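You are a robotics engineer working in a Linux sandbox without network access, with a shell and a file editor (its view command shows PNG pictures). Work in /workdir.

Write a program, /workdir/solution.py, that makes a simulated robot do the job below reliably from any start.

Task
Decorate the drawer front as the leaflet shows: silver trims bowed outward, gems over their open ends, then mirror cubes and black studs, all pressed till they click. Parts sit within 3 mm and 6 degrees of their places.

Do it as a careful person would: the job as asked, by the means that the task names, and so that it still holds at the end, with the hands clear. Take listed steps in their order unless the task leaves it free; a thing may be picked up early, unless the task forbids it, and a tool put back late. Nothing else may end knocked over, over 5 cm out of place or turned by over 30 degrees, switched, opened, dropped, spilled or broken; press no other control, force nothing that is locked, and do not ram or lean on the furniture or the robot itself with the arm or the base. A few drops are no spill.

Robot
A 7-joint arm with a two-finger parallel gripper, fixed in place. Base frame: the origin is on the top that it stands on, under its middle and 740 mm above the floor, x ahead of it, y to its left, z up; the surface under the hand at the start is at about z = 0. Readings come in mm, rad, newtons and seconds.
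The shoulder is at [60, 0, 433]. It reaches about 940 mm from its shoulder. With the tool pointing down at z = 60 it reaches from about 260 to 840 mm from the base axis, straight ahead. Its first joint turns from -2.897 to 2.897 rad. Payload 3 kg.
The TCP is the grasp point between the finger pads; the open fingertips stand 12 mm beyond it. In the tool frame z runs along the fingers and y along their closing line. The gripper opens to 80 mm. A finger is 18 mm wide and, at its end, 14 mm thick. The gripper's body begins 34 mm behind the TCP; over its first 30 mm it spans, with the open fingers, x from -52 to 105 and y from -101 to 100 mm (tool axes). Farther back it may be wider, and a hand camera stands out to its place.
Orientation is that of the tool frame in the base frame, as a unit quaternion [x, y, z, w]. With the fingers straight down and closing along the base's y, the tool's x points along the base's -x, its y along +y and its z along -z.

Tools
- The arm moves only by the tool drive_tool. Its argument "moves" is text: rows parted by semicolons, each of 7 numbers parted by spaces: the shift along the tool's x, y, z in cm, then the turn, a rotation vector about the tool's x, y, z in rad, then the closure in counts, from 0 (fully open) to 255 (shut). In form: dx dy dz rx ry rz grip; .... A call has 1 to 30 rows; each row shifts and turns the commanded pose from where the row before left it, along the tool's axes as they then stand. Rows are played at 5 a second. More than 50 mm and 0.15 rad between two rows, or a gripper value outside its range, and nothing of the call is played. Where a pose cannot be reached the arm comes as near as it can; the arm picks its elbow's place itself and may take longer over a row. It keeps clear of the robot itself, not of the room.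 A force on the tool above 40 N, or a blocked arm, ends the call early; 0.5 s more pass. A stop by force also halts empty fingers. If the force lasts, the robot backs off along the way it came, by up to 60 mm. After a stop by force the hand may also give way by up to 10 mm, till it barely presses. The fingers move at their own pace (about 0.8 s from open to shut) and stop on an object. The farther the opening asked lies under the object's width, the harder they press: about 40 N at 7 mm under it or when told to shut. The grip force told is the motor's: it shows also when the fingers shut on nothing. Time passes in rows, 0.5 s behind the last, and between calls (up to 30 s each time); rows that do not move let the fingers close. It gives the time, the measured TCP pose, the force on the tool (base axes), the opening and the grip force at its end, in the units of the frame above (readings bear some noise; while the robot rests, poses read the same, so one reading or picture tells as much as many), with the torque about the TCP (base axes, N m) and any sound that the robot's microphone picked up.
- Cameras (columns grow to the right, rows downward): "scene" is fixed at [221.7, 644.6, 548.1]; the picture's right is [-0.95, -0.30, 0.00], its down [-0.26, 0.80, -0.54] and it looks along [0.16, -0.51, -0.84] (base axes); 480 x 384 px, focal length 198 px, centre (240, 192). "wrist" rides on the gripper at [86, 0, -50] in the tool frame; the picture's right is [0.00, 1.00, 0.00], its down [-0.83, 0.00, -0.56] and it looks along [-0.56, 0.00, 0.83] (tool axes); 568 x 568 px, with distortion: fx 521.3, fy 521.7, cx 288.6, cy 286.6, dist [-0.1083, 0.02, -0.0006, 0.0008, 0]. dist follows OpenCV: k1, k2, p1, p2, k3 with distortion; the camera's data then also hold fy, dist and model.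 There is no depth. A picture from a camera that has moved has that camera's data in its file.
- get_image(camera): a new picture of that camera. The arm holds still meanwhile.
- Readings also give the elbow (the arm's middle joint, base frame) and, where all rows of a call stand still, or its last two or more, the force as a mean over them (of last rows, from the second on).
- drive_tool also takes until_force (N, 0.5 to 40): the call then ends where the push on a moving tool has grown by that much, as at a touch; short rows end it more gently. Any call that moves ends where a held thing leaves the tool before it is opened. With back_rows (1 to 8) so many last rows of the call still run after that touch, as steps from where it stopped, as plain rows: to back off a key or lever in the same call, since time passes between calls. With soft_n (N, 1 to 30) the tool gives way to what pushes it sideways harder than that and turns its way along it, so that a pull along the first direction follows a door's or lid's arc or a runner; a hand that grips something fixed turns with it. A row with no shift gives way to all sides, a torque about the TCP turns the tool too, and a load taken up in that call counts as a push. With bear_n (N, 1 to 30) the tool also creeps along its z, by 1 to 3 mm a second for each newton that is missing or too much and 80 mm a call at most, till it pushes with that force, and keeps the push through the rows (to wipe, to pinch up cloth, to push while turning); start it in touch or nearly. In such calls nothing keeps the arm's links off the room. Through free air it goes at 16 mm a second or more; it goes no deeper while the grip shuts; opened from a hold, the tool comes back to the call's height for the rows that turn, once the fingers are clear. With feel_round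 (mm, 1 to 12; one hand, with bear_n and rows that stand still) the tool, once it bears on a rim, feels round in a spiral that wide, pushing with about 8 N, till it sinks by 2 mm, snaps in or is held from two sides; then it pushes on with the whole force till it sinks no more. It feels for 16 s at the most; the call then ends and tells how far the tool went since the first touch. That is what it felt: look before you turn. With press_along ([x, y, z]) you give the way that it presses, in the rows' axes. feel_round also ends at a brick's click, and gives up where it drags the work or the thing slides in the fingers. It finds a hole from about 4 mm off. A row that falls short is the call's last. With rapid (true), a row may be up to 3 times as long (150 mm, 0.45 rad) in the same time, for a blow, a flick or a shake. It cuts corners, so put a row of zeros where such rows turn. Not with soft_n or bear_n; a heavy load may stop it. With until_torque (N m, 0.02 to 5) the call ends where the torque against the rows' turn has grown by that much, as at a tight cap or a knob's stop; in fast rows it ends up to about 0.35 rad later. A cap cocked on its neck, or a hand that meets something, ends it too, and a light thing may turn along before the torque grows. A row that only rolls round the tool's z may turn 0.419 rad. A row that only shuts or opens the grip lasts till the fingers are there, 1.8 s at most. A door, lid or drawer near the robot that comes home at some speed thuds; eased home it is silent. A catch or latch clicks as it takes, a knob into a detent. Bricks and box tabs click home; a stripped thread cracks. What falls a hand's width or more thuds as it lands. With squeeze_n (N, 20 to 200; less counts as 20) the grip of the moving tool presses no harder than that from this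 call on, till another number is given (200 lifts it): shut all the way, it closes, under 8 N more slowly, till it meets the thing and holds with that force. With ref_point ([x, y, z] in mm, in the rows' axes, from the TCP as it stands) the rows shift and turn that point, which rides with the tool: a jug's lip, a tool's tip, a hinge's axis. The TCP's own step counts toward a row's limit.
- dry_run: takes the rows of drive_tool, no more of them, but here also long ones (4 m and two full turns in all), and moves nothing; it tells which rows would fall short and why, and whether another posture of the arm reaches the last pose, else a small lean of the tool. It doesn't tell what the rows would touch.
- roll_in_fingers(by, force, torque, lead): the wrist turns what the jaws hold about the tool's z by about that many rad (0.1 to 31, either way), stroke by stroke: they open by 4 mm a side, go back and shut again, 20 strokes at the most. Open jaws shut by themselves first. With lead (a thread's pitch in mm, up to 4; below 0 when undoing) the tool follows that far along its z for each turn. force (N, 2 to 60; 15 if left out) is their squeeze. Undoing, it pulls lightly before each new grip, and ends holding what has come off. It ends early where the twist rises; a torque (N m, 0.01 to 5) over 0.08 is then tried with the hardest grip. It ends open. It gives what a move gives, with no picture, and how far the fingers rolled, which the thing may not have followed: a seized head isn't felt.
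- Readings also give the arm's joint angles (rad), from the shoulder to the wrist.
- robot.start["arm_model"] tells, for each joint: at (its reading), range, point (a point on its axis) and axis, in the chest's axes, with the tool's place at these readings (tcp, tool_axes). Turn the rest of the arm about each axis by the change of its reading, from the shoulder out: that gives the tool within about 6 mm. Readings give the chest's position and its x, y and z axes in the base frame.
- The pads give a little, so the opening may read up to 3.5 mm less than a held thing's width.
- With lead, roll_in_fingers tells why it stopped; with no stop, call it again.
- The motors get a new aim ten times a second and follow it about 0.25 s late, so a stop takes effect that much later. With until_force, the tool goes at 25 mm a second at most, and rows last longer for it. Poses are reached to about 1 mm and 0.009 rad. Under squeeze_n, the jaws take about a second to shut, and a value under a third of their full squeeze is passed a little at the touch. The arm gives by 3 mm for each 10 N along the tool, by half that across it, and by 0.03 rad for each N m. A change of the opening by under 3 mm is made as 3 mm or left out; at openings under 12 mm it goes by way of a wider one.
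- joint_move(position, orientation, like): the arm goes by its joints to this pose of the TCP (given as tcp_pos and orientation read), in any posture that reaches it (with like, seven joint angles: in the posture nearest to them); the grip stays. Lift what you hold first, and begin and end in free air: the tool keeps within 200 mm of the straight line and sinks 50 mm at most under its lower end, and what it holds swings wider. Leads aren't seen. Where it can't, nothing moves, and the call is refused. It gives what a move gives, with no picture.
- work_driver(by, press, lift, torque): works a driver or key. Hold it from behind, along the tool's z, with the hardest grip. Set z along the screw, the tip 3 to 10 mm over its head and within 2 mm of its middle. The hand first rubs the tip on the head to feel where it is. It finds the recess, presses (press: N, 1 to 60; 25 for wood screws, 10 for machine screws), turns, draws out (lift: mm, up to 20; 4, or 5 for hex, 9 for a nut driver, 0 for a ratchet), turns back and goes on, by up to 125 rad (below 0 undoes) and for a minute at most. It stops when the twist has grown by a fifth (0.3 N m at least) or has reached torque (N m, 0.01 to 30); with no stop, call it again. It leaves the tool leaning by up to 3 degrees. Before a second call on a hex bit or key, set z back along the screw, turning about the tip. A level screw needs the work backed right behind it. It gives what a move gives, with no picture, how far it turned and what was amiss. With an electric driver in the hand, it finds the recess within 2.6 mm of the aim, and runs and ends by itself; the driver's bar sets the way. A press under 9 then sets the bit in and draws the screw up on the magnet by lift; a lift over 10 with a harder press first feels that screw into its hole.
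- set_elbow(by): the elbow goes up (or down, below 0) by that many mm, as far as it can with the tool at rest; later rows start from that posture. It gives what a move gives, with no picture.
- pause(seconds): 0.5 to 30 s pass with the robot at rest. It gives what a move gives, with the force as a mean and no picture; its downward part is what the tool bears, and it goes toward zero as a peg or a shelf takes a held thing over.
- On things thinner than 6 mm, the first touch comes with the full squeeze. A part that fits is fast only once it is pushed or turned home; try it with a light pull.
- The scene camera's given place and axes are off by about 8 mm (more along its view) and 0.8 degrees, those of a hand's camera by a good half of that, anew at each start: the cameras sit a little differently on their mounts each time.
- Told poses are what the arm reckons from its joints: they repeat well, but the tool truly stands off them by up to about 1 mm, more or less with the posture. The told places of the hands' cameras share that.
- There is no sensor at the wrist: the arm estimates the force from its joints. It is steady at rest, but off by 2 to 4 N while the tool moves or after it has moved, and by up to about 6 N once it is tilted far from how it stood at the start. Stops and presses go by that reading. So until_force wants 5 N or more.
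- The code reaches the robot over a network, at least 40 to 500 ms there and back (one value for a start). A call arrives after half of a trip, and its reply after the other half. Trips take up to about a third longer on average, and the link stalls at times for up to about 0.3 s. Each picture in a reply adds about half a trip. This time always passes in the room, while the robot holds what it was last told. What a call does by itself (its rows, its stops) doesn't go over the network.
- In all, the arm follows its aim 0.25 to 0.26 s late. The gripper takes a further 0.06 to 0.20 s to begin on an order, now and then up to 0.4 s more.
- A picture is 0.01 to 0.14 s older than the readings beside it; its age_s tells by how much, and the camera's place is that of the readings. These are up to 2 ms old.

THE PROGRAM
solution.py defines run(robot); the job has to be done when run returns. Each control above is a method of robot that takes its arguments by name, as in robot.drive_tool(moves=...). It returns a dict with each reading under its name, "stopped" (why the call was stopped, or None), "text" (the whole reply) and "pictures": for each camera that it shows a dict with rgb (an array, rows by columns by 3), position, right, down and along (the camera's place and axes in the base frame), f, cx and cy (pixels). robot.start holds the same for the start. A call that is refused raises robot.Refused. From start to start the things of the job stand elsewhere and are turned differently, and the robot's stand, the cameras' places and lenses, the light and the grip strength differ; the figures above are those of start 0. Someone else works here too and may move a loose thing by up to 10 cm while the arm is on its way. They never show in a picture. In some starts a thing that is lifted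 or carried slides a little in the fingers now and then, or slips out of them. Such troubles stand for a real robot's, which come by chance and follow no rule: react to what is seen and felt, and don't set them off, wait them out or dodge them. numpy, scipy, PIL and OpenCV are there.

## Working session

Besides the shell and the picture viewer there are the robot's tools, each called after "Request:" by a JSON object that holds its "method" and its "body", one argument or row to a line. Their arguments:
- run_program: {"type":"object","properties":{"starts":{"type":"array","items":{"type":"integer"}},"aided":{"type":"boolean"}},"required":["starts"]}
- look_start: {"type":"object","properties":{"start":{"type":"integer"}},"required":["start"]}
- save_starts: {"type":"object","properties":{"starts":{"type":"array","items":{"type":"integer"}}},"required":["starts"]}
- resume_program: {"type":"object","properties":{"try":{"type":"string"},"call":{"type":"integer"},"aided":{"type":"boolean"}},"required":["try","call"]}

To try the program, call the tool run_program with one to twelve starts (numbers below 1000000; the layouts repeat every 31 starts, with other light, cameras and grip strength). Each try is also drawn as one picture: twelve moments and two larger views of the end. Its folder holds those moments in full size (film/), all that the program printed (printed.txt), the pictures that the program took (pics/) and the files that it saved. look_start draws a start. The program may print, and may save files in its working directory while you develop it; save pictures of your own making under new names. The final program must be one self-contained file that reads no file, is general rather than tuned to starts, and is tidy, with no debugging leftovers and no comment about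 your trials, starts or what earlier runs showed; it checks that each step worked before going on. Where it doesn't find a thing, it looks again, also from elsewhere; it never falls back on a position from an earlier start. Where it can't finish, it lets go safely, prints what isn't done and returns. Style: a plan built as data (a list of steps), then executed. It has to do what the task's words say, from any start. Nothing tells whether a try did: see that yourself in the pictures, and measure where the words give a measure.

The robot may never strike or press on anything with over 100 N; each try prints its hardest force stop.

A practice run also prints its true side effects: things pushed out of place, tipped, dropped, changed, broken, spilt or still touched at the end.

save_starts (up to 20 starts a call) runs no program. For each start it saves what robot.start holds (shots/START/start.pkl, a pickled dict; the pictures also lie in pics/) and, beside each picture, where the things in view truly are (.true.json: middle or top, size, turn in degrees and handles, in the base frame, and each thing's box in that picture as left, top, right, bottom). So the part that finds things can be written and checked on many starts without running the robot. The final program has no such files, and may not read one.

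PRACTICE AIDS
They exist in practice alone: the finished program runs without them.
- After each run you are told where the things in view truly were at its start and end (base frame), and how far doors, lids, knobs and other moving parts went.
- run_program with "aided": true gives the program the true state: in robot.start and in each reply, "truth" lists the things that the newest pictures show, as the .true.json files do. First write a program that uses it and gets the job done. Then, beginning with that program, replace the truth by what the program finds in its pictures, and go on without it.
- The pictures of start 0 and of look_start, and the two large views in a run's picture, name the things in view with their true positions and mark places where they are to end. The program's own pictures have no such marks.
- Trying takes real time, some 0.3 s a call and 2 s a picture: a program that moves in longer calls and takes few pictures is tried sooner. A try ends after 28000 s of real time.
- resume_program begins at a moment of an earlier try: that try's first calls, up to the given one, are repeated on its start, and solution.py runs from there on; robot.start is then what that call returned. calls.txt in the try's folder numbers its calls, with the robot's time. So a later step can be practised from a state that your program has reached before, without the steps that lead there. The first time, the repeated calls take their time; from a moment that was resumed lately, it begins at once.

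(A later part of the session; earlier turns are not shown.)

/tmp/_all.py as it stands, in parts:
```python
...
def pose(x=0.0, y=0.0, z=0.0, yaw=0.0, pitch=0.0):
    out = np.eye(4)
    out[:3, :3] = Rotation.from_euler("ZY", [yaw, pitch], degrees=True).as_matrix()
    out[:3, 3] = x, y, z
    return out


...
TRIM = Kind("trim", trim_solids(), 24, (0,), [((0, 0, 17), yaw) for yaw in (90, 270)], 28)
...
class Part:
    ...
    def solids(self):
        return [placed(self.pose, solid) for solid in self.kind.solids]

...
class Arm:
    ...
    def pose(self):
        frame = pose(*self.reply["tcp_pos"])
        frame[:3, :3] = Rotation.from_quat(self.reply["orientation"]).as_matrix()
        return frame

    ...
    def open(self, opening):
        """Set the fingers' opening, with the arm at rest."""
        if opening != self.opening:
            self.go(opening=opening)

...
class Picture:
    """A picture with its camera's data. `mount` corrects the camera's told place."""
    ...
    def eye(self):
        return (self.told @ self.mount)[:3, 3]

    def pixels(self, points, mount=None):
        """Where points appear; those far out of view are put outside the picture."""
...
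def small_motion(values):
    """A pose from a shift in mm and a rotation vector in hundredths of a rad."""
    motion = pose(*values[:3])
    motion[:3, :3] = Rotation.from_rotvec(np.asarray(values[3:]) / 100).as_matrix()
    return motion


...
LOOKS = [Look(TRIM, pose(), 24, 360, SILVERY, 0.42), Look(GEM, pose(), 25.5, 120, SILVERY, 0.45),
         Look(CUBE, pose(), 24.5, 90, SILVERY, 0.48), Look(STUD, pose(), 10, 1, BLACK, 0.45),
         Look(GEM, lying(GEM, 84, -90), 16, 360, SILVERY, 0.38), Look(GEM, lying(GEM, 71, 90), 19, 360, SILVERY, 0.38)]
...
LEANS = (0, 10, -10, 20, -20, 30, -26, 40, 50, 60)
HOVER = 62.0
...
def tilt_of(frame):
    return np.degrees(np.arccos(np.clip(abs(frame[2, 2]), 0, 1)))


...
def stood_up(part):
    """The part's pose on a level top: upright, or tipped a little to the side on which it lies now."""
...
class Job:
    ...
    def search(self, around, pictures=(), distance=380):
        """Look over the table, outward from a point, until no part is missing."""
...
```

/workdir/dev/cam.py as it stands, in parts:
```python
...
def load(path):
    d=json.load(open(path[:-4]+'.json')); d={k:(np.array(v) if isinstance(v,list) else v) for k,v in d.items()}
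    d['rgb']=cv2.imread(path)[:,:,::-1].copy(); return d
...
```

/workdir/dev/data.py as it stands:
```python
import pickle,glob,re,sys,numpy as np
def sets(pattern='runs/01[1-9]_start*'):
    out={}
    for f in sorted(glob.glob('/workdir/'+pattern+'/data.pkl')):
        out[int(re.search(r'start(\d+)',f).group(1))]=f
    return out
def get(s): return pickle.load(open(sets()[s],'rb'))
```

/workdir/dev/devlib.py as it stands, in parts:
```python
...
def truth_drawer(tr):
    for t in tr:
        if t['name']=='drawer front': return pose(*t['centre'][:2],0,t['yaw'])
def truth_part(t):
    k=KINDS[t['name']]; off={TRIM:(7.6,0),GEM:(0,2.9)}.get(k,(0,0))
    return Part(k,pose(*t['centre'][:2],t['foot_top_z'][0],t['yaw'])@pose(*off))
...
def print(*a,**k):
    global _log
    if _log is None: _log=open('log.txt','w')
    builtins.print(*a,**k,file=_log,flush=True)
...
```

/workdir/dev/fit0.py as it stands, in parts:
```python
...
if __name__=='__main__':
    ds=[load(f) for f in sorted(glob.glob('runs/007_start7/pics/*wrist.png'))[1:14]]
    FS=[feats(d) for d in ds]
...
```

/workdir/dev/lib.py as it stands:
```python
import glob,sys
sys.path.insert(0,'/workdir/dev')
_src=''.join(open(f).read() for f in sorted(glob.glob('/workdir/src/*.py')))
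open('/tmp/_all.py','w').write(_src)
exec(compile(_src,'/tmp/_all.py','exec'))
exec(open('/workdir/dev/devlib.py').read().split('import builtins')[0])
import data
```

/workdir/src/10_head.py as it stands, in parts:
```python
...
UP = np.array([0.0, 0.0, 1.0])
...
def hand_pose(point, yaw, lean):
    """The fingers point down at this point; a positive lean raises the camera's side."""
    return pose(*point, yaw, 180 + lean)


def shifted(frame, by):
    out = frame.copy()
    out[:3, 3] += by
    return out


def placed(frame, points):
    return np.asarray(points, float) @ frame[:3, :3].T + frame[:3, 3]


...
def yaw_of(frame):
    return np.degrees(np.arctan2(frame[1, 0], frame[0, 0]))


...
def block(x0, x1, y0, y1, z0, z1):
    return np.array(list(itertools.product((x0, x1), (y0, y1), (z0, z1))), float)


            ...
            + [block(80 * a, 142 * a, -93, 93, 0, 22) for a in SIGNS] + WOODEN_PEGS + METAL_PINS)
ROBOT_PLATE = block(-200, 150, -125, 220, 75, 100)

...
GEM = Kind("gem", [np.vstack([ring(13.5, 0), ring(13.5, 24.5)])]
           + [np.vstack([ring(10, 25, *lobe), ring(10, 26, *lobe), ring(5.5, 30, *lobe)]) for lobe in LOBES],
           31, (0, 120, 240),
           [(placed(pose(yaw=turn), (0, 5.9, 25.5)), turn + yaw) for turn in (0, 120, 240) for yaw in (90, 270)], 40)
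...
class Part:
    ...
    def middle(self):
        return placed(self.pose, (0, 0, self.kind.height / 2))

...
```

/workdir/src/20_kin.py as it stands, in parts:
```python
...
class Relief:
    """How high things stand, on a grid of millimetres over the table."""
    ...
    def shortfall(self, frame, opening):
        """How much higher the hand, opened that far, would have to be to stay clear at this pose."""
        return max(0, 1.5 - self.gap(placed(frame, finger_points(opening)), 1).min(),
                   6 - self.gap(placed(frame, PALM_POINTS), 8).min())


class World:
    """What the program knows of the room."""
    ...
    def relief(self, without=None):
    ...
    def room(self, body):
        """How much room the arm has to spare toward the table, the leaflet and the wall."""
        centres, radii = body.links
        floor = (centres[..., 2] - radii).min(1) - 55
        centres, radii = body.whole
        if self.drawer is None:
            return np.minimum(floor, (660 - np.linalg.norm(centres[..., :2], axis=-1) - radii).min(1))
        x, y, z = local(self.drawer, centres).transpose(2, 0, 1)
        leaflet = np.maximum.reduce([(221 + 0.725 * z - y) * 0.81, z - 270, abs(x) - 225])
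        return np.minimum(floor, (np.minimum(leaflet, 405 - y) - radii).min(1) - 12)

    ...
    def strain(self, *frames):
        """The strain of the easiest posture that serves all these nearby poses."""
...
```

```bash
cd /workdir && cat dev/t_det.py; python - <<'E'
import pickle
d=pickle.load(open('runs/012_start4/data.pkl','rb'))
print(type(d), d.keys() if isinstance(d,dict) else len(d))
E
grep -vE "^(JM|  press|  eased)" runs/021_start4/log.txt | tail -32 | cut -c1-220
```

```text
from lib import *
import functools
Look.pattern=functools.cache(Look.pattern)
step=1.25; rows=[]; ims=[]
for s in map(int,sys.argv[1:]):
    d=data.get(s); D,M=pickle.load(open(f'dev/cal_{s}.pkl','rb')); wh=white_of([Picture(p,M) for t,p,_ in d['shots'] if t=='cal'],D)
    parts=[(t,truth_part(t)) for t in d['known']]; best={}; false={}; t0=time.time()
    for i,(tag,p,_) in enumerate(d['shots'][:5]):
        P=Picture(p,M); x0=(-420,-210,0,210,420)[i]; xs=np.arange(max(x0-280,-600),min(x0+280,600),step); ys=np.arange(-240,215,step); x,y=np.meshgrid(xs,ys)
        for li,L in enumerate(LOOKS):
            z=L.level+(10 if li<4 else 0)
            im,sh=P.from_above(shifted(D,UP*z),xs,ys); F=cues(im/wh,step); ok=sh&~within(x,y,DRAWER,4)&(y<203)
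            F*=ok[...,None]
            if li==1 and i in(0,4): ims.append(np.hstack([cv2.resize(a,(370,364)) for a in (im[...,::-1],255*np.dstack([F[...,0],F[...,1],np.hypot(F[...,2],F[...,3])*.7]))]))
            sc,ya=best_matches(F,L,list(range(0,L.period,4 if li==0 else 10)),step); sc*=ok
            free=np.ones_like(ok)
            for j,(t,q) in enumerate(parts):
                c=local(D,t['centre'] if t['tilt']>3 else q.pose[:3,3]); r=np.hypot(x-c[0],y-c[1])
                if q.kind is L.kind and (t['tilt']>3)==(li>3) and (r<9).any(): best[j]=max(best.get(j,0),sc[r<9].max())
                free&=r>(60 if q.kind is TRIM else 25)
                if not(q.kind is L.kind and (t['tilt']>3)==(li>3)) and (r<20).any(): false[li,'x']=max(false.get((li,'x'),(0,)),(round(sc[r<20].max(),2),q.kind.name))
            k=np.unravel_index((sc*free).argmax(),sc.shape); false[li,'b']=max(false.get((li,'b'),(0,)),(round(sc[k],2),int(x[k]),int(y[k])))
    print(s,'%.0fs'%(time.time()-t0),' '.join('%s%s%.2f'%(parts[j][1].kind.name[0],'L' if parts[j][0]['tilt']>3 else '',best.get(j,0)) for j in sorted(range(12),key=lambda j:parts[j][1].kind.name)))
    print('    bg',' '.join('%.2f(%d,%d)'%false[li,'b'] for li in range(6)),'| cross',' '.join('%.2f%s'%false[li,'x'] for li in range(6)))
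ims=ims[:8]
cv2.imwrite('dev/a.png',np.vstack([np.hstack(ims[i:i+2]) for i in range(0,len(ims),2)]))
<class 'dict'> dict_keys(['D', 'known', 'shots'])
pick gem grasp [416.52 587.19  35.5 ] yaw 216 z [-0.14 -0.1  -0.98] open 56 cost 2.98
shut #123 t 257.7 [417.1, 587.0, 35.2] F [0.5, 2.1, -1.1] T [-0.38, 0.04, 0.45] w 38.8 37.5 []
MOVED call 126 joint_move leaflet [592.0, 234.0, 133.0] -87.0 -> [593.0, 209.0, 133.0] -88.0
GRIP call 129 d [ 1.19  0.67 -0.1 ] dyaw -0.1 tilt 0
tap [0. 0. 0.] [ 0.21 -0.39  1.1 ] #134 t 281.6 [201.3, 81.8, 52.3] F [1.9, 2.1, 0.2] T [-0.11, 0.03, 0.31] w 38.8 37.2 ['stopped in row 2']
PLACED call 140 d [1.72 0.36 0.  ] dyaw -0.0 tilt 0
RESULT the near right gem clicked
STEP the far left gem 290.5
inspect gem 1 0.8 [414.94 650.88  10.  ] -33.0
pick gem grasp [418.15 655.83  39.5 ] yaw 237 z [-0. -0. -1.] open 56 cost 0.33
shut #149 t 308.0 [417.4, 656.3, 39.7] F [1.8, 0.8, -0.3] T [-0.17, 0.15, 0.34] w 38.6 37.0 []
GRIP call 152 d [-0.61  0.32  0.2 ] dyaw -0.3 tilt 0
tap [0. 0. 0.] [ 0.74 -0.16  1.3 ] #157 t 327.0 [330.2, 407.6, 57.0] F [1.5, 2.6, 0.8] T [-0.16, 0.08, 0.37] w 38.6 36.4 ['stopped in row 2']
PLACED call 164 d [0.32 0.23 0.  ] dyaw -0.0 tilt 0
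RESULT the far left gem clicked
STEP the near left gem 337.1
inspect gem 4 0.53 [ 347.84 -218.29   13.43] -86.3
the near left gem: the hand finds no way to take the gem
inspect gem 4 0.49 [ 351.17 -217.81   13.43] -89.8
the near left gem: the hand finds no way to take the gem
inspect gem 4 0.55 [ 347.93 -218.16   13.43] -86.1
the near left gem: the hand finds no way to take the gem
inspect gem 4 0.55 [ 347.78 -218.39   13.43] -86.0
the near left gem: the hand finds no way to take the gem
inspect gem 4 0.55 [ 347.78 -218.42   13.43] -86.0
the near left gem: the hand finds no way to take the gem
inspect gem 4 0.55 [ 347.78 -218.42   13.43] -86.0
the near left gem: the hand finds no way to take the gem
inspect gem 4 0.55 [ 347.79 -218.45   13.43] -86.1
the near left gem: the hand finds no way to take the gem
Stopped: the near left gem could not be fitted. Not done: the near left gem, the right cube, the left cube, the far cube, the near cube, the right stud, the left stud.
END 371.0 calls 187 fitted 5
```

```bash
cd /workdir && grep -vE "^(JM)" runs/021_start3/log.txt | sed -n 1,70p | cut -c1-190; grep -vE "^(JM)" runs/021_start0/log.txt | sed -n 1,40p | cut -c1-190
```

```text
calibrated (array([ 2.48,  9.09, -0.53, -2.17,  4.49, -5.24, -0.55,  0.35,  0.84]), np.float64(0.44196566596000864), 999) [392.74  23.86] -135.031562671717 [1.04 1.   0.96]
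search [('gem', array([430., -20.,  10.]), np.True_), ('gem', array([335., 160.,  10.]), np.True_), ('stud', array([385., -35.,  10.]), np.True_), ('cube', array([128., 135.,  10.]), np.True
STEP the right trim 28.3
inspect trim 0 0.7 [ 157.48 -176.48   10.  ] -131.1
pick trim grasp [ 157.48 -176.48   27.  ] yaw 139 z [-0.26  0.23 -0.94] open 44 cost 2.85
shut #27 t 60.5 [157.4, -176.5, 27.6] F [-1.2, 0.0, -0.1] T [0.11, -0.09, 0.08] w 28.0 21.5 []
GRIP call 30 d [ -1.31   0.54 -24.5 ] dyaw -1.0 tilt 30
early 35.3 #32 t 66.8 [265.8, -103.8, 78.9] F [-1.4, 1.0, -0.6] T [0.05, -0.14, 0.13] w 28.1 21.7 ['stopped in row 4']
the right trim: something is in the way
set down [ 191.02 -326.04   10.  ] [ 190.97 -326.02   27.6 ] [-0.17  0.3  -0.94]
touch 20.8 #36 t 73.1 [191.3, -326.3, 48.4] F [-1.7, 1.9, -0.8] T [0.03, -0.12, 0.03] w 28.1 22.0 ['stopped in row 4']
inspect trim 0 0.73 [ 194.95 -335.31   10.  ] -151.6
pick trim grasp [ 194.95 -335.31   27.  ] yaw 298 z [-0.08  0.15 -0.98] open 44 cost 1.72
shut #46 t 93.2 [194.9, -335.4, 26.1] F [-1.7, 0.2, -0.4] T [0.01, -0.08, -0.01] w 28.0 22.5 []
GRIP call 49 d [-1.45  0.5   0.  ] dyaw 1.2 tilt 0
tap [0. 0. 0.] [ 0.04  0.16 -0.1 ] #54 t 108.8 [265.9, -102.8, 42.0] F [1.0, 0.4, -0.1] T [0.02, 0.26, 0.14] w 28.0 21.4 ['stopped in row 2']
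  press -1.1 #55 t 110.5 [266.2, -102.5, 41.0] F [-4.9, -1.2, 23.3] T [-0.16, 0.06, 0.2] w 28.1 22.5 []
STOP call 56 drive_tool stopped in row 4: the force on the tool passed its limit at 40 N (the readings are from after the stop); the commanded pose is now the measured one
  press -1.8 #56 t 112.2 [265.5, -102.8, 40.3] F [-1.2, 1.8, 0.9] T [-0.23, -0.02, 0.08] w 28.0 21.8 ['stopped in row 4']
  press -2.7 #57 t 113.8 [265.9, -103.0, 39.4] F [-0.7, 1.0, 5.6] T [-0.1, 0.16, 0.15] w 28.0 22.4 []
STOP call 58 drive_tool stopped in row 4: the force on the tool passed its limit at 40 N (the readings are from after the stop); the commanded pose is now the measured one
  press -2.7 #58 t 115.4 [266.9, -103.1, 39.4] F [-0.3, -0.6, 4.3] T [-0.21, -0.18, 0.01] w 28.0 22.0 ['stopped in row 4']
  press -2.7 #59 t 116.9 [266.9, -103.2, 39.4] F [-1.0, 2.7, 11.2] T [-0.32, 0.2, 0.05] w 28.0 22.0 []
  press -2.7 #60 t 119.1 [266.6, -103.2, 39.4] F [-1.0, 0.7, 7.1] T [-0.11, 0.03, 0.02] w 28.0 22.1 []
STOP call 61 drive_tool stopped in row 4: the force on the tool passed its limit at 40 N (the readings are from after the stop); the commanded pose is now the measured one
  press -2.5 #61 t 120.7 [266.8, -103.1, 39.6] F [-0.7, -0.7, -0.2] T [0.11, 0.01, 0.1] w 28.0 21.7 ['stopped in row 4']
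  press -2.7 #62 t 122.2 [267.0, -103.1, 39.4] F [-0.8, -0.5, 3.6] T [0.11, 0.08, 0.17] w 28.0 22.7 []
  press -2.8 #63 t 123.8 [267.2, -103.2, 39.3] F [-4.3, -2.8, 16.6] T [0.3, -0.22, 0.01] w 27.8 22.4 []
  press -2.8 #64 t 125.3 [267.2, -103.3, 39.3] F [-5.2, -0.3, 27.9] T [-0.07, -0.13, 0.03] w 28.0 21.7 []
  press -2.9 #65 t 126.6 [267.2, -103.4, 39.2] F [-2.6, -0.4, 27.3] T [-0.28, -0.05, 0.02] w 28.0 22.2 []
  press -2.9 #66 t 128.0 [267.2, -103.5, 39.2] F [-1.9, 5.8, 30.6] T [-0.04, -0.1, 0.24] w 28.0 22.1 []
  eased -2.8 #67 t 129.3 [266.6, -103.3, 39.3] F [1.6, 1.9, 8.9] T [-0.13, 0.14, 0.13] w 28.0 22.3 []
PLACED call 70 d [-0.19 -0.45 -0.  ] dyaw 0.0 tilt 0
top 0.5 #73 t 140.7 [266.4, -103.7, 63.8] F [-1.8, 0.6, -1.0] T [0.04, -0.12, 0.01] w 0.0 17.7 ['stopped in row 2']
  press 0.4 #74 t 142.2 [266.4, -103.7, 63.7] F [-2.5, 0.8, 5.6] T [0.03, -0.11, 0.01] w 0.0 17.1 []
  press 0.2 #75 t 143.8 [266.4, -103.7, 63.5] F [-4.5, 0.9, 15.9] T [-0.04, -0.15, 0.0] w 0.0 17.3 []
  press 0.1 #76 t 145.3 [266.5, -103.7, 63.4] F [-3.7, 0.5, 21.8] T [-0.07, -0.17, -0.02] w 0.0 17.6 []
  press -0.2 #77 t 146.8 [266.4, -103.7, 63.1] F [-4.5, 1.1, 29.0] T [-0.09, -0.21, -0.01] w 0.0 16.6 []
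  press -0.2 #78 t 148.3 [266.5, -103.9, 63.1] F [-4.1, 4.4, 35.9] T [-0.09, -0.24, -0.02] w 0.0 16.7 []
  eased 0.2 #79 t 149.9 [266.2, -103.7, 63.5] F [0.6, -0.8, 6.0] T [0.04, -0.15, -0.02] w 0.0 17.3 []
RESULT the right trim seated
STEP the left trim 151.4
inspect trim 0 0.66 [580.56 248.53  10.  ] -139.0
pick trim grasp [580.56 248.53  27.  ] yaw 311 z [ 0. -0. -1.] open 44 cost 0.35
shut #90 t 170.5 [580.7, 248.3, 27.3] F [-0.7, 0.8, -0.5] T [-0.05, -0.05, 0.03] w 27.8 21.8 []
GRIP call 93 d [ 0.87  0.03 -0.8 ] dyaw 0.5 tilt 0
tap [0. 0. 0.] [0.53 0.27 0.2 ] #97 t 188.3 [520.0, 151.1, 43.5] F [-1.3, 1.1, -0.5] T [-0.17, -0.05, 0.07] w 27.8 21.6 ['stopped in row 2']
  press 0.1 #98 t 189.8 [520.3, 150.8, 43.4] F [-0.5, 1.4, 4.5] T [-0.02, 0.19, 0.1] w 27.8 22.1 []
  press 0.1 #99 t 191.3 [520.4, 151.2, 43.4] F [-0.7, -0.9, 10.9] T [-0.13, 0.06, 0.13] w 27.8 22.2 []
  press 0.0 #100 t 193.0 [520.5, 151.2, 43.3] F [-3.6, -0.3, 16.1] T [-0.2, 0.02, 0.2] w 27.8 21.6 []
  press 0.1 #101 t 194.5 [520.7, 151.3, 43.4] F [-6.2, -2.5, 24.4] T [-0.16, 0.12, 0.05] w 27.8 21.9 []
  press 0.0 #102 t 196.1 [520.9, 151.4, 43.3] F [-4.3, -1.1, 25.6] T [-0.16, 0.09, 0.1] w 27.8 22.0 []
  press -1.5 #103 t 197.7 [521.1, 151.1, 41.8] F [-3.6, -1.1, 25.9] T [-0.17, 0.18, 0.07] w 27.8 22.2 []
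  press -3.0 #104 t 199.2 [521.0, 151.1, 40.3] F [-3.3, -0.6, 26.2] T [-0.21, 0.16, 0.09] w 27.8 22.0 []
  press -4.3 #105 t 200.8 [521.2, 151.1, 39.0] F [-1.7, -0.5, 26.3] T [-0.21, 0.18, 0.08] w 28.0 21.9 []
  press -4.8 #106 t 202.2 [521.1, 151.1, 38.5] F [-2.4, 1.1, 28.5] T [-0.28, 0.19, 0.07] w 28.0 22.2 []
  press -4.9 #107 t 203.5 [521.1, 151.1, 38.4] F [-2.5, 1.1, 30.2] T [-0.28, 0.27, 0.08] w 28.0 22.1 []
  eased -4.9 #108 t 204.8 [521.1, 151.1, 38.4] F [4.9, 3.3, 9.7] T [-0.29, 0.12, 0.05] w 27.8 22.2 []
PLACED call 111 d [ 1.8   0.63 -0.  ] dyaw -1.0 tilt 0
top 0.2 #114 t 216.8 [520.0, 149.8, 62.3] F [0.7, 0.0, -1.3] T [-0.06, 0.11, 0.11] w 0.0 16.9 ['stopped in row 2']
  press 0.2 #115 t 218.4 [520.3, 149.9, 62.3] F [-0.6, -0.4, 3.4] T [-0.08, 0.12, 0.11] w 0.0 17.4 []
  press 0.1 #116 t 219.9 [520.4, 150.0, 62.2] F [-1.7, -2.1, 10.8] T [-0.1, 0.16, 0.1] w 0.0 16.8 []
  press 0.1 #117 t 221.5 [520.5, 150.0, 62.2] F [-2.4, -0.6, 15.6] T [-0.1, 0.21, 0.1] w 0.0 17.1 []
  press 0.1 #118 t 223.0 [520.5, 150.0, 62.2] F [-4.6, -1.2, 20.9] T [-0.12, 0.21, 0.09] w 0.0 17.3 []
  press 0.1 #119 t 224.5 [520.7, 150.0, 62.2] F [-7.4, -2.4, 28.6] T [-0.12, 0.26, 0.1] w 0.0 17.4 []
  press 0.1 #120 t 225.8 [520.8, 150.0, 62.2] F [-5.2, -1.2, 30.0] T [-0.12, 0.26, 0.08] w 0.0 16.9 []
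  press 0.1 #121 t 227.2 [520.9, 149.9, 62.2] F [-3.6, -1.9, 31.7] T [-0.16, 0.28, 0.08] w 0.0 16.5 []
  eased 0.2 #122 t 228.6 [520.8, 149.9, 62.3] F [3.3, 0.3, 11.1] T [-0.09, 0.12, 0.1] w 0.0 17.2 []
RESULT the left trim seated
STEP the far right gem 230.3
calibrated (array([-9.26, -1.44, -0.  ,  4.66, -3.39,  0.76, -0.02,  0.18,  0.33]), np.float64(0.32734639542440913), 947) [260.56 245.26] -90.00286114446133 [1.06 0.98 0.97]
search [('gem', array([337., 150.,  10.]), np.True_), ('cube', array([154., 142.,  10.]), np.True_), ('cube', array([216., 141.,  10.]), np.True_), ('trim', array([309., -24.,  10.]), np.Tru
STEP the right trim 26.0
inspect trim 0 0.67 [236.67 -62.65  10.  ] -86.0
the right trim: the hand finds no way to take the trim
inspect trim 0 0.73 [234.27 536.97  10.  ] -94.0
pick trim grasp [234.27 536.97  27.  ] yaw 356 z [-0.34  0.02 -0.94] open 44 cost 2.07
the right trim: the fingers touched something on the way down to the trim
search [('gem', array([337., 150.,  10.]), np.True_), ('cube', array([154., 142.,  10.]), np.True_), ('cube', array([216., 141.,  10.]), np.True_), ('gem', array([274., 186.,  10.]), np.True
inspect trim 0 0.68 [236.67 -62.65  10.  ] -86.0
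the right trim: the hand finds no way to take the trim
inspect trim 0 0.67 [236.67 -62.67  10.  ] -86.0
the right trim: the hand finds no way to take the trim
inspect trim 0 0.67 [236.67 -62.68  10.  ] -86.0
the right trim: the hand finds no way to take the trim
inspect trim 0 0.67 [236.67 -62.68  10.  ] -86.0
the right trim: the hand finds no way to take the trim
Stopped: the right trim could not be fitted. Not done: the right trim, the left trim, the far right gem, the near right gem, the far left gem, the near left gem, the right cube, the left cub
END 82.3 calls 48 fitted 0
```

```bash
cd /workdir && ls runs/021_start3/pics | head -60 | tr '\n' ' '; ls runs/021_start3/film; grep -E "^JM" runs/021_start3/log.txt | sed -n '10,16p' | cut -c1-250; sed -n 22,33p runs/021_start3/calls.txt | cut -c1-200
```

```text
000_scene.json 000_scene.png 000_wrist.json 000_wrist.png 002_wrist.json 002_wrist.png 005_wrist.json 005_wrist.png 007_wrist.json 007_wrist.png 010_wrist.json 010_wrist.png 012_wrist.json 012_wrist.png 015_wrist.json 015_wrist.png 017_wrist.json 017_wrist.png 020_wrist.json 020_wrist.png 022_wrist.json 022_wrist.png 025_wrist.json 025_wrist.png 028_wrist.json 028_wrist.png 038_wrist.json 038_wrist.png 053_wrist.json 053_wrist.png 063_wrist.json 063_wrist.png 089_wrist.json 089_wrist.png 106_wrist.json 106_wrist.png 117_wrist.json 117_wrist.png 137_wrist.json 137_wrist.png 156_wrist.json 156_wrist.png 166_wrist.json 166_wrist.png 177_wrist.json 177_wrist.png 180_wrist.json 180_wrist.png 189_wrist.json 189_wrist.png 201_wrist.json 201_wrist.png 205_wrist.json 205_wrist.png 214_wrist.json 214_wrist.png 226_wrist.json 226_wrist.png 229_wrist.json 229_wrist.png 00_0s.png
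01_23s.png
02_60s.png
03_95s.png
04_122s.png
05_158s.png
06_199s.png
07_248s.png
08_312s.png
09_435s.png
10_539s.png
11_651s.png
22 47.5 s get_image
23 50.1 s drive_tool
24 54.8 s joint_move
25 55.9 s drive_tool
26 58.6 s drive_tool
27 60.5 s drive_tool
28 62.0 s drive_tool
29 63.8 s joint_move
30 64.1 s get_image
31 65.3 s drive_tool
32 66.8 s drive_tool
33 68.3 s drive_tool
```

```bash
cd /workdir && python dev/mont.py dev/a.png 3 0.8 0 runs/021_start3/pics/025_wrist.png runs/021_start3/pics/028_wrist.png runs/021_start3/pics/038_wrist.png runs/021_start3/film/02_60s.png; cat dev/mont.py | head -20
```

```text
import sys,cv2,numpy as np
# usage: mont.py out cols scale rot files...
out,cols,sc,rot=sys.argv[1],int(sys.argv[2]),float(sys.argv[3]),int(sys.argv[4])
ims=[]
for f in sys.argv[5:]:
    im=cv2.imread(f)
    if rot: im=im[::-1,::-1].copy()
    im=cv2.resize(im,None,fx=sc,fy=sc,interpolation=cv2.INTER_CUBIC if sc>1 else cv2.INTER_AREA)
    cv2.putText(im,f.split('/')[-1][:-4],(4,16),0,0.5,(0,0,255),1)
    ims.append(im)
h=max(i.shape[0] for i in ims);w=max(i.shape[1] for i in ims)
ims=[cv2.copyMakeBorder(i,0,h-i.shape[0],0,w-i.shape[1],0) for i in ims]
while len(ims)%cols: ims.append(np.zeros_like(ims[0]))
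cv2.imwrite(out,np.vstack([np.hstack(ims[i:i+cols]) for i in range(0,len(ims),cols)]))
```

View /workdir/dev/a.png

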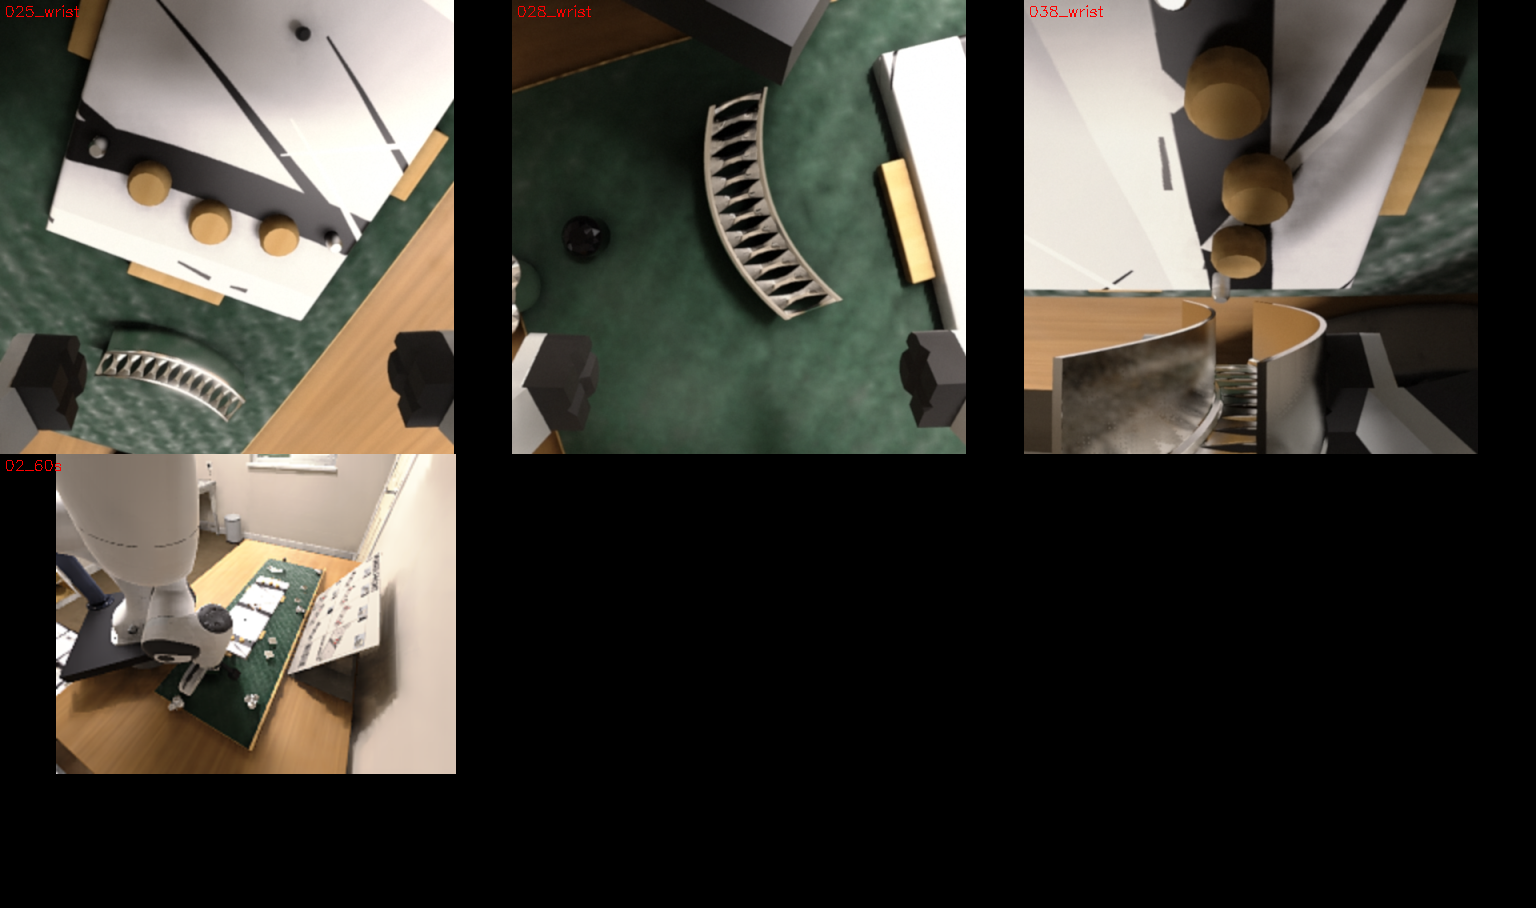

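```bash
cd /workdir && cat > dev/t2.py <<'E'
exec(open('/workdir/dev/lib.py').read())
import json
def loadpic(f,vals=np.zeros(6)):
    j=json.load(open(f[:-4]+'.json')); j['rgb']=cv2.imread(f)[...,::-1]
    return Picture(j,small_motion(vals))
P=loadpic('runs/021_start3/pics/028_wrist.png',np.array([-2.17,  4.49, -5.24, -0.55,  0.35,  0.84]))
im=cv2.resize(P.rgb[...,::-1].astype(np.uint8),None,fx=1.5,fy=1.5)
def line(a,b,c):
    p=P.pixels(np.linspace(a,b,30)); p=p[(abs(p-284)<330).all(1)]
    if len(p)>1: cv2.polylines(im,[np.int32(p*1.5)],False,c,1)
for z,c in ((75,(0,0,255)),(100,(0,255,255))):
    line((150,-125,z),(150,0,z),c); line((150,-125,z),(0,-125,z),c)
part=Part(TRIM,pose(157.48,-176.48,10,-131.1))
S=np.vstack(part.solids()); print(S[:,1].max(), S[S[:,1].argmax()], P.eye())
cv2.imwrite('dev/a.png',im)
E
python dev/t2.py
```

```text
-121.66002877368646 [ 138.55 -121.66   10.  ] [ 158.75 -181.25  217.97]
```

View /workdir/dev/a.png

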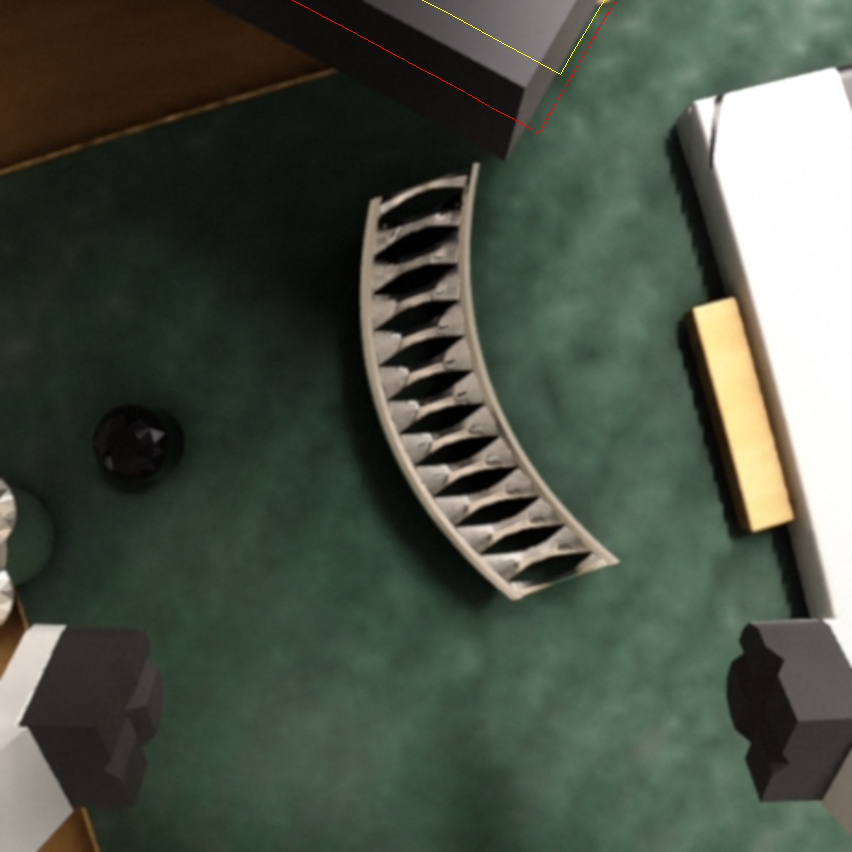

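```bash
cd /workdir && cat > dev/t3.py <<'E'
exec(open('/workdir/dev/lib.py').read())
import json,re
def loadpic(f,vals=np.zeros(6)):
    j=json.load(open(f[:-4]+'.json')); j['rgb']=cv2.imread(f)[...,::-1]
    return Picture(j,small_motion(vals))
tiles=[]
C=[(145,-131),(145,231)]
for d in sorted(glob.glob('runs/021_start*')):
    l=[l for l in open(d+'/log.txt') if l.startswith('calibrated')][0]
    vals=np.array(eval(re.search(r'array\((\[.*?\])',l).group(1)))[3:]
    for c in C:
        best=[]
        for f in sorted(glob.glob(d+'/pics/*wrist.png'))[1:]:
            j=json.load(open(f[:-4]+'.json')); j['rgb']=np.zeros((568,568,3)); P=Picture(j,small_motion(vals))
            p=P.pixels(np.array([*c,88.]))
            if (abs(p-[284,230])<[240,190]).all(): best.append((np.linalg.norm(P.eye()-[*c,88]),f))
        for _,f in sorted(best)[:2]:
            P=loadpic(f,vals); im=cv2.resize(np.clip(P.rgb[...,::-1]*1.3,0,255).astype(np.uint8),None,fx=2,fy=2)
            def line(a,b,col):
                p=P.pixels(np.linspace(a,b,30)); p=p[(abs(p-284)<330).all(1)]
                if len(p)>1: cv2.polylines(im,[np.int32(p*2)],False,col,1)
            for z,col in ((75,(0,0,255)),(100,(0,255,255))):
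                line((*c,z),(c[0],c[1]-np.sign(c[1])*60,z),col); line((*c,z),(c[0]-60,c[1],z),col)
            p=np.int32(P.pixels(np.array([*c,88.]))*2)
            t=np.pad(im,((150,150),(150,150),(0,0)))[p[1]:p[1]+300,p[0]:p[0]+300].copy()
            cv2.putText(t,d[9:]+' '+f[-13:-10]+' %d d%.0f'%(c[1],_),(4,16),0,0.5,(255,255,0),1); tiles.append(t)
tiles=tiles[:20]
while len(tiles)%5: tiles.append(tiles[0]*0)
cv2.imwrite('dev/a.png',np.vstack([np.hstack(tiles[i:i+5]) for i in range(0,len(tiles),5)]))
E
python dev/t3.py
```

```text
(no output)
```

View /workdir/dev/a.png

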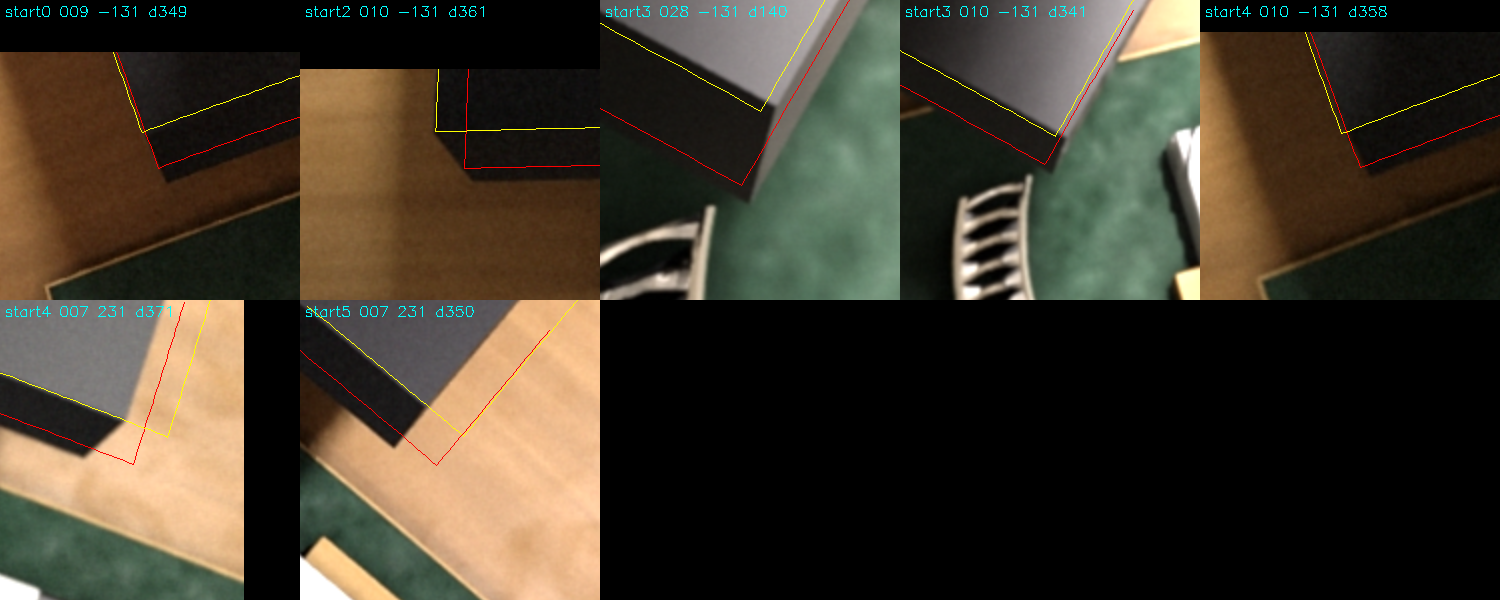

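```bash
cd /workdir && python - <<'E'
import re
p='src/10_head.py'; s=open(p).read()
s=s.replace("ROBOT_PLATE = block(-200, 150, -125, 220, 75, 100)","ROBOT_PLATE = block(-200, 148, -133, 218, 68, 100)")
open(p,'w').write(s)
p='src/20_kin.py'; s=open(p).read()
s=s.replace("[(221 + 0.725 * z - y) * 0.81, z - 270, abs(x) - 225]","[(219 + 0.5 * z - y) * 0.89, z - 270, abs(x) - 225]")
open(p,'w').write(s)
E
cat > dev/t4.py <<'E'
exec(open('/workdir/dev/lib.py').read())
d=data.get(4); w=World(); w.drawer=truth_drawer(d['known']) if truth_drawer(d['known']) is not None else d['D']
w.loose=[truth_part(t) for t in d['known'] if t['tilt']<3]
L=LOOKS[4]
part=Part(GEM,pose(0,0,0,-86.1)@L.rest); part.pose[:3,3]=347.8,-218.4,13.43
print(L.rest, part.middle()); w.loose.append(part)
rel=w.relief()
for point,yaw in GEM.grasps:
    turned=part.pose@pose(yaw=yaw+90)
    if abs(turned[2,0])>0.2: continue
    y=yaw_of(turned)-90
    print('grasp',placed(part.pose,point),y)
    for lean in LEANS:
        f=hand_pose(placed(part.pose,point),y,lean)
        grip=np.linalg.inv(part.pose)@f
        end=pose(0,0,0)@stood_up(part)@grip
        r0=Relief([])
        print('  lean',lean,'rise %.1f'%rel.shortfall(f,56),'strain %.1f'%w.strain(f,shifted(f,HOVER*UP)),'end tilt %.0f'%tilt_of(end),end[:3,3],'camera up' if end[2,0]>0 else 'camera down','end rise %.1f'%r0.shortfall(shifted(end,(400,400,0)),47))
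E
python dev/t4.py; python - <<'E'
import json,glob
for s in range(31):
    seen={}
    for f in glob.glob(f'/workdir/shots/{s}/pics/*.true.json'):
        for t in json.load(open(f))['things']:
            if t['tilt']>3 and t['name'] in('gem plug','mirror cube','black gem stud','bowed trim'): seen[tuple(t['centre'])]=(t['name'],t['centre'],t['yaw'],t['tilt'],t['foot_top_z'])
    if seen: print(s,list(seen.values()))
E
```

```text
[[  0.     0.1    0.99 -15.42]
 [ -1.     0.     0.     0.  ]
 [ -0.    -0.99   0.1   13.43]
 [  0.     0.     0.     1.  ]] [ 348.85 -233.78   15.05]
grasp [ 349.57 -244.32   10.23] -86.1
  lean 0 rise 3.3 strain 0.0 end tilt 76 [ 7.23 -0.   26.31] camera down end rise 69.5
  lean 10 rise 4.7 strain 0.0 end tilt 66 [ 7.23 -0.   26.31] camera down end rise 53.1
  lean -10 rise 4.7 strain 0.3 end tilt 86 [ 7.23 -0.   26.31] camera down end rise 83.1
  lean 20 rise 5.6 strain 0.0 end tilt 56 [ 7.23 -0.   26.31] camera down end rise 35.8
  lean -20 rise 5.6 strain 0.9 end tilt 84 [ 7.23 -0.   26.31] camera down end rise 93.6
  lean 30 rise 6.2 strain 0.1 end tilt 46 [ 7.23 -0.   26.31] camera down end rise 19.6
  lean -26 rise 10.1 strain 2.0 end tilt 78 [ 7.23 -0.   26.31] camera down end rise 98.2
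  lean 40 rise 6.2 strain 0.2 end tilt 36 [ 7.23 -0.   26.31] camera down end rise 2.1
  lean 50 rise 5.9 strain inf end tilt 26 [ 7.23 -0.   26.31] camera down end rise 0.0
  lean 60 rise 13.3 strain inf end tilt 16 [ 7.23 -0.   26.31] camera down end rise 0.0
grasp [ 349.57 -244.32   10.23] -266.1
  lean 0 rise 3.3 strain 0.0 end tilt 76 [ 7.23 -0.   26.31] camera up end rise 16.8
  lean 10 rise 4.7 strain 0.3 end tilt 86 [ 7.23 -0.   26.31] camera up end rise 27.7
  lean -10 rise 4.7 strain 0.0 end tilt 66 [ 7.23 -0.   26.31] camera up end rise 4.8
  lean 20 rise 5.6 strain 0.9 end tilt 84 [ 7.23 -0.   26.31] camera up end rise 40.3
  lean -20 rise 5.6 strain 0.0 end tilt 56 [ 7.23 -0.   26.31] camera up end rise 0.0
  lean 30 rise 6.3 strain 2.1 end tilt 74 [ 7.23 -0.   26.31] camera up end rise 53.1
  lean -26 rise 6.0 strain 0.1 end tilt 50 [ 7.23 -0.   26.31] camera up end rise 0.0
  lean 40 rise 6.2 strain 2.2 end tilt 64 [ 7.23 -0.   26.31] camera up end rise 63.7
  lean 50 rise 12.1 strain inf end tilt 54 [ 7.23 -0.   26.31] camera up end rise 71.7
  lean 60 rise 26.0 strain inf end tilt 44 [ 7.23 -0.   26.31] camera up end rise 77.0
4 [('gem plug', [347.0, -233.0, 13.0], -7.0, 83, [-15.0, 42.0])]
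5 [('gem plug', [268.0, -119.0, 18.0], -150.0, 70, [-11.0, 47.0])]
9 [('gem plug', [273.0, -124.0, 13.0], 11.0, 83, [-15.0, 42.0])]
12 [('gem plug', [284.0, -177.0, 13.0], -23.0, 83, [-15.0, 42.0])]
15 [('gem plug', [299.0, -228.0, 13.0], 11.0, 83, [-15.0, 42.0])]
16 [('gem plug', [317.0, -215.0, 13.0], -19.0, 83, [-15.0, 42.0])]
18 [('gem plug', [268.0, -231.0, 13.0], 7.0, 83, [-15.0, 42.0])]
21 [('gem plug', [408.0, -117.0, 13.0], 39.0, 83, [-15.0, 42.0])]
26 [('gem plug', [236.0, -335.0, 18.0], 97.0, 72, [-10.0, 46.0])]
27 [('gem plug', [297.0, -162.0, 13.0], -32.0, 83, [-15.0, 42.0])]
```

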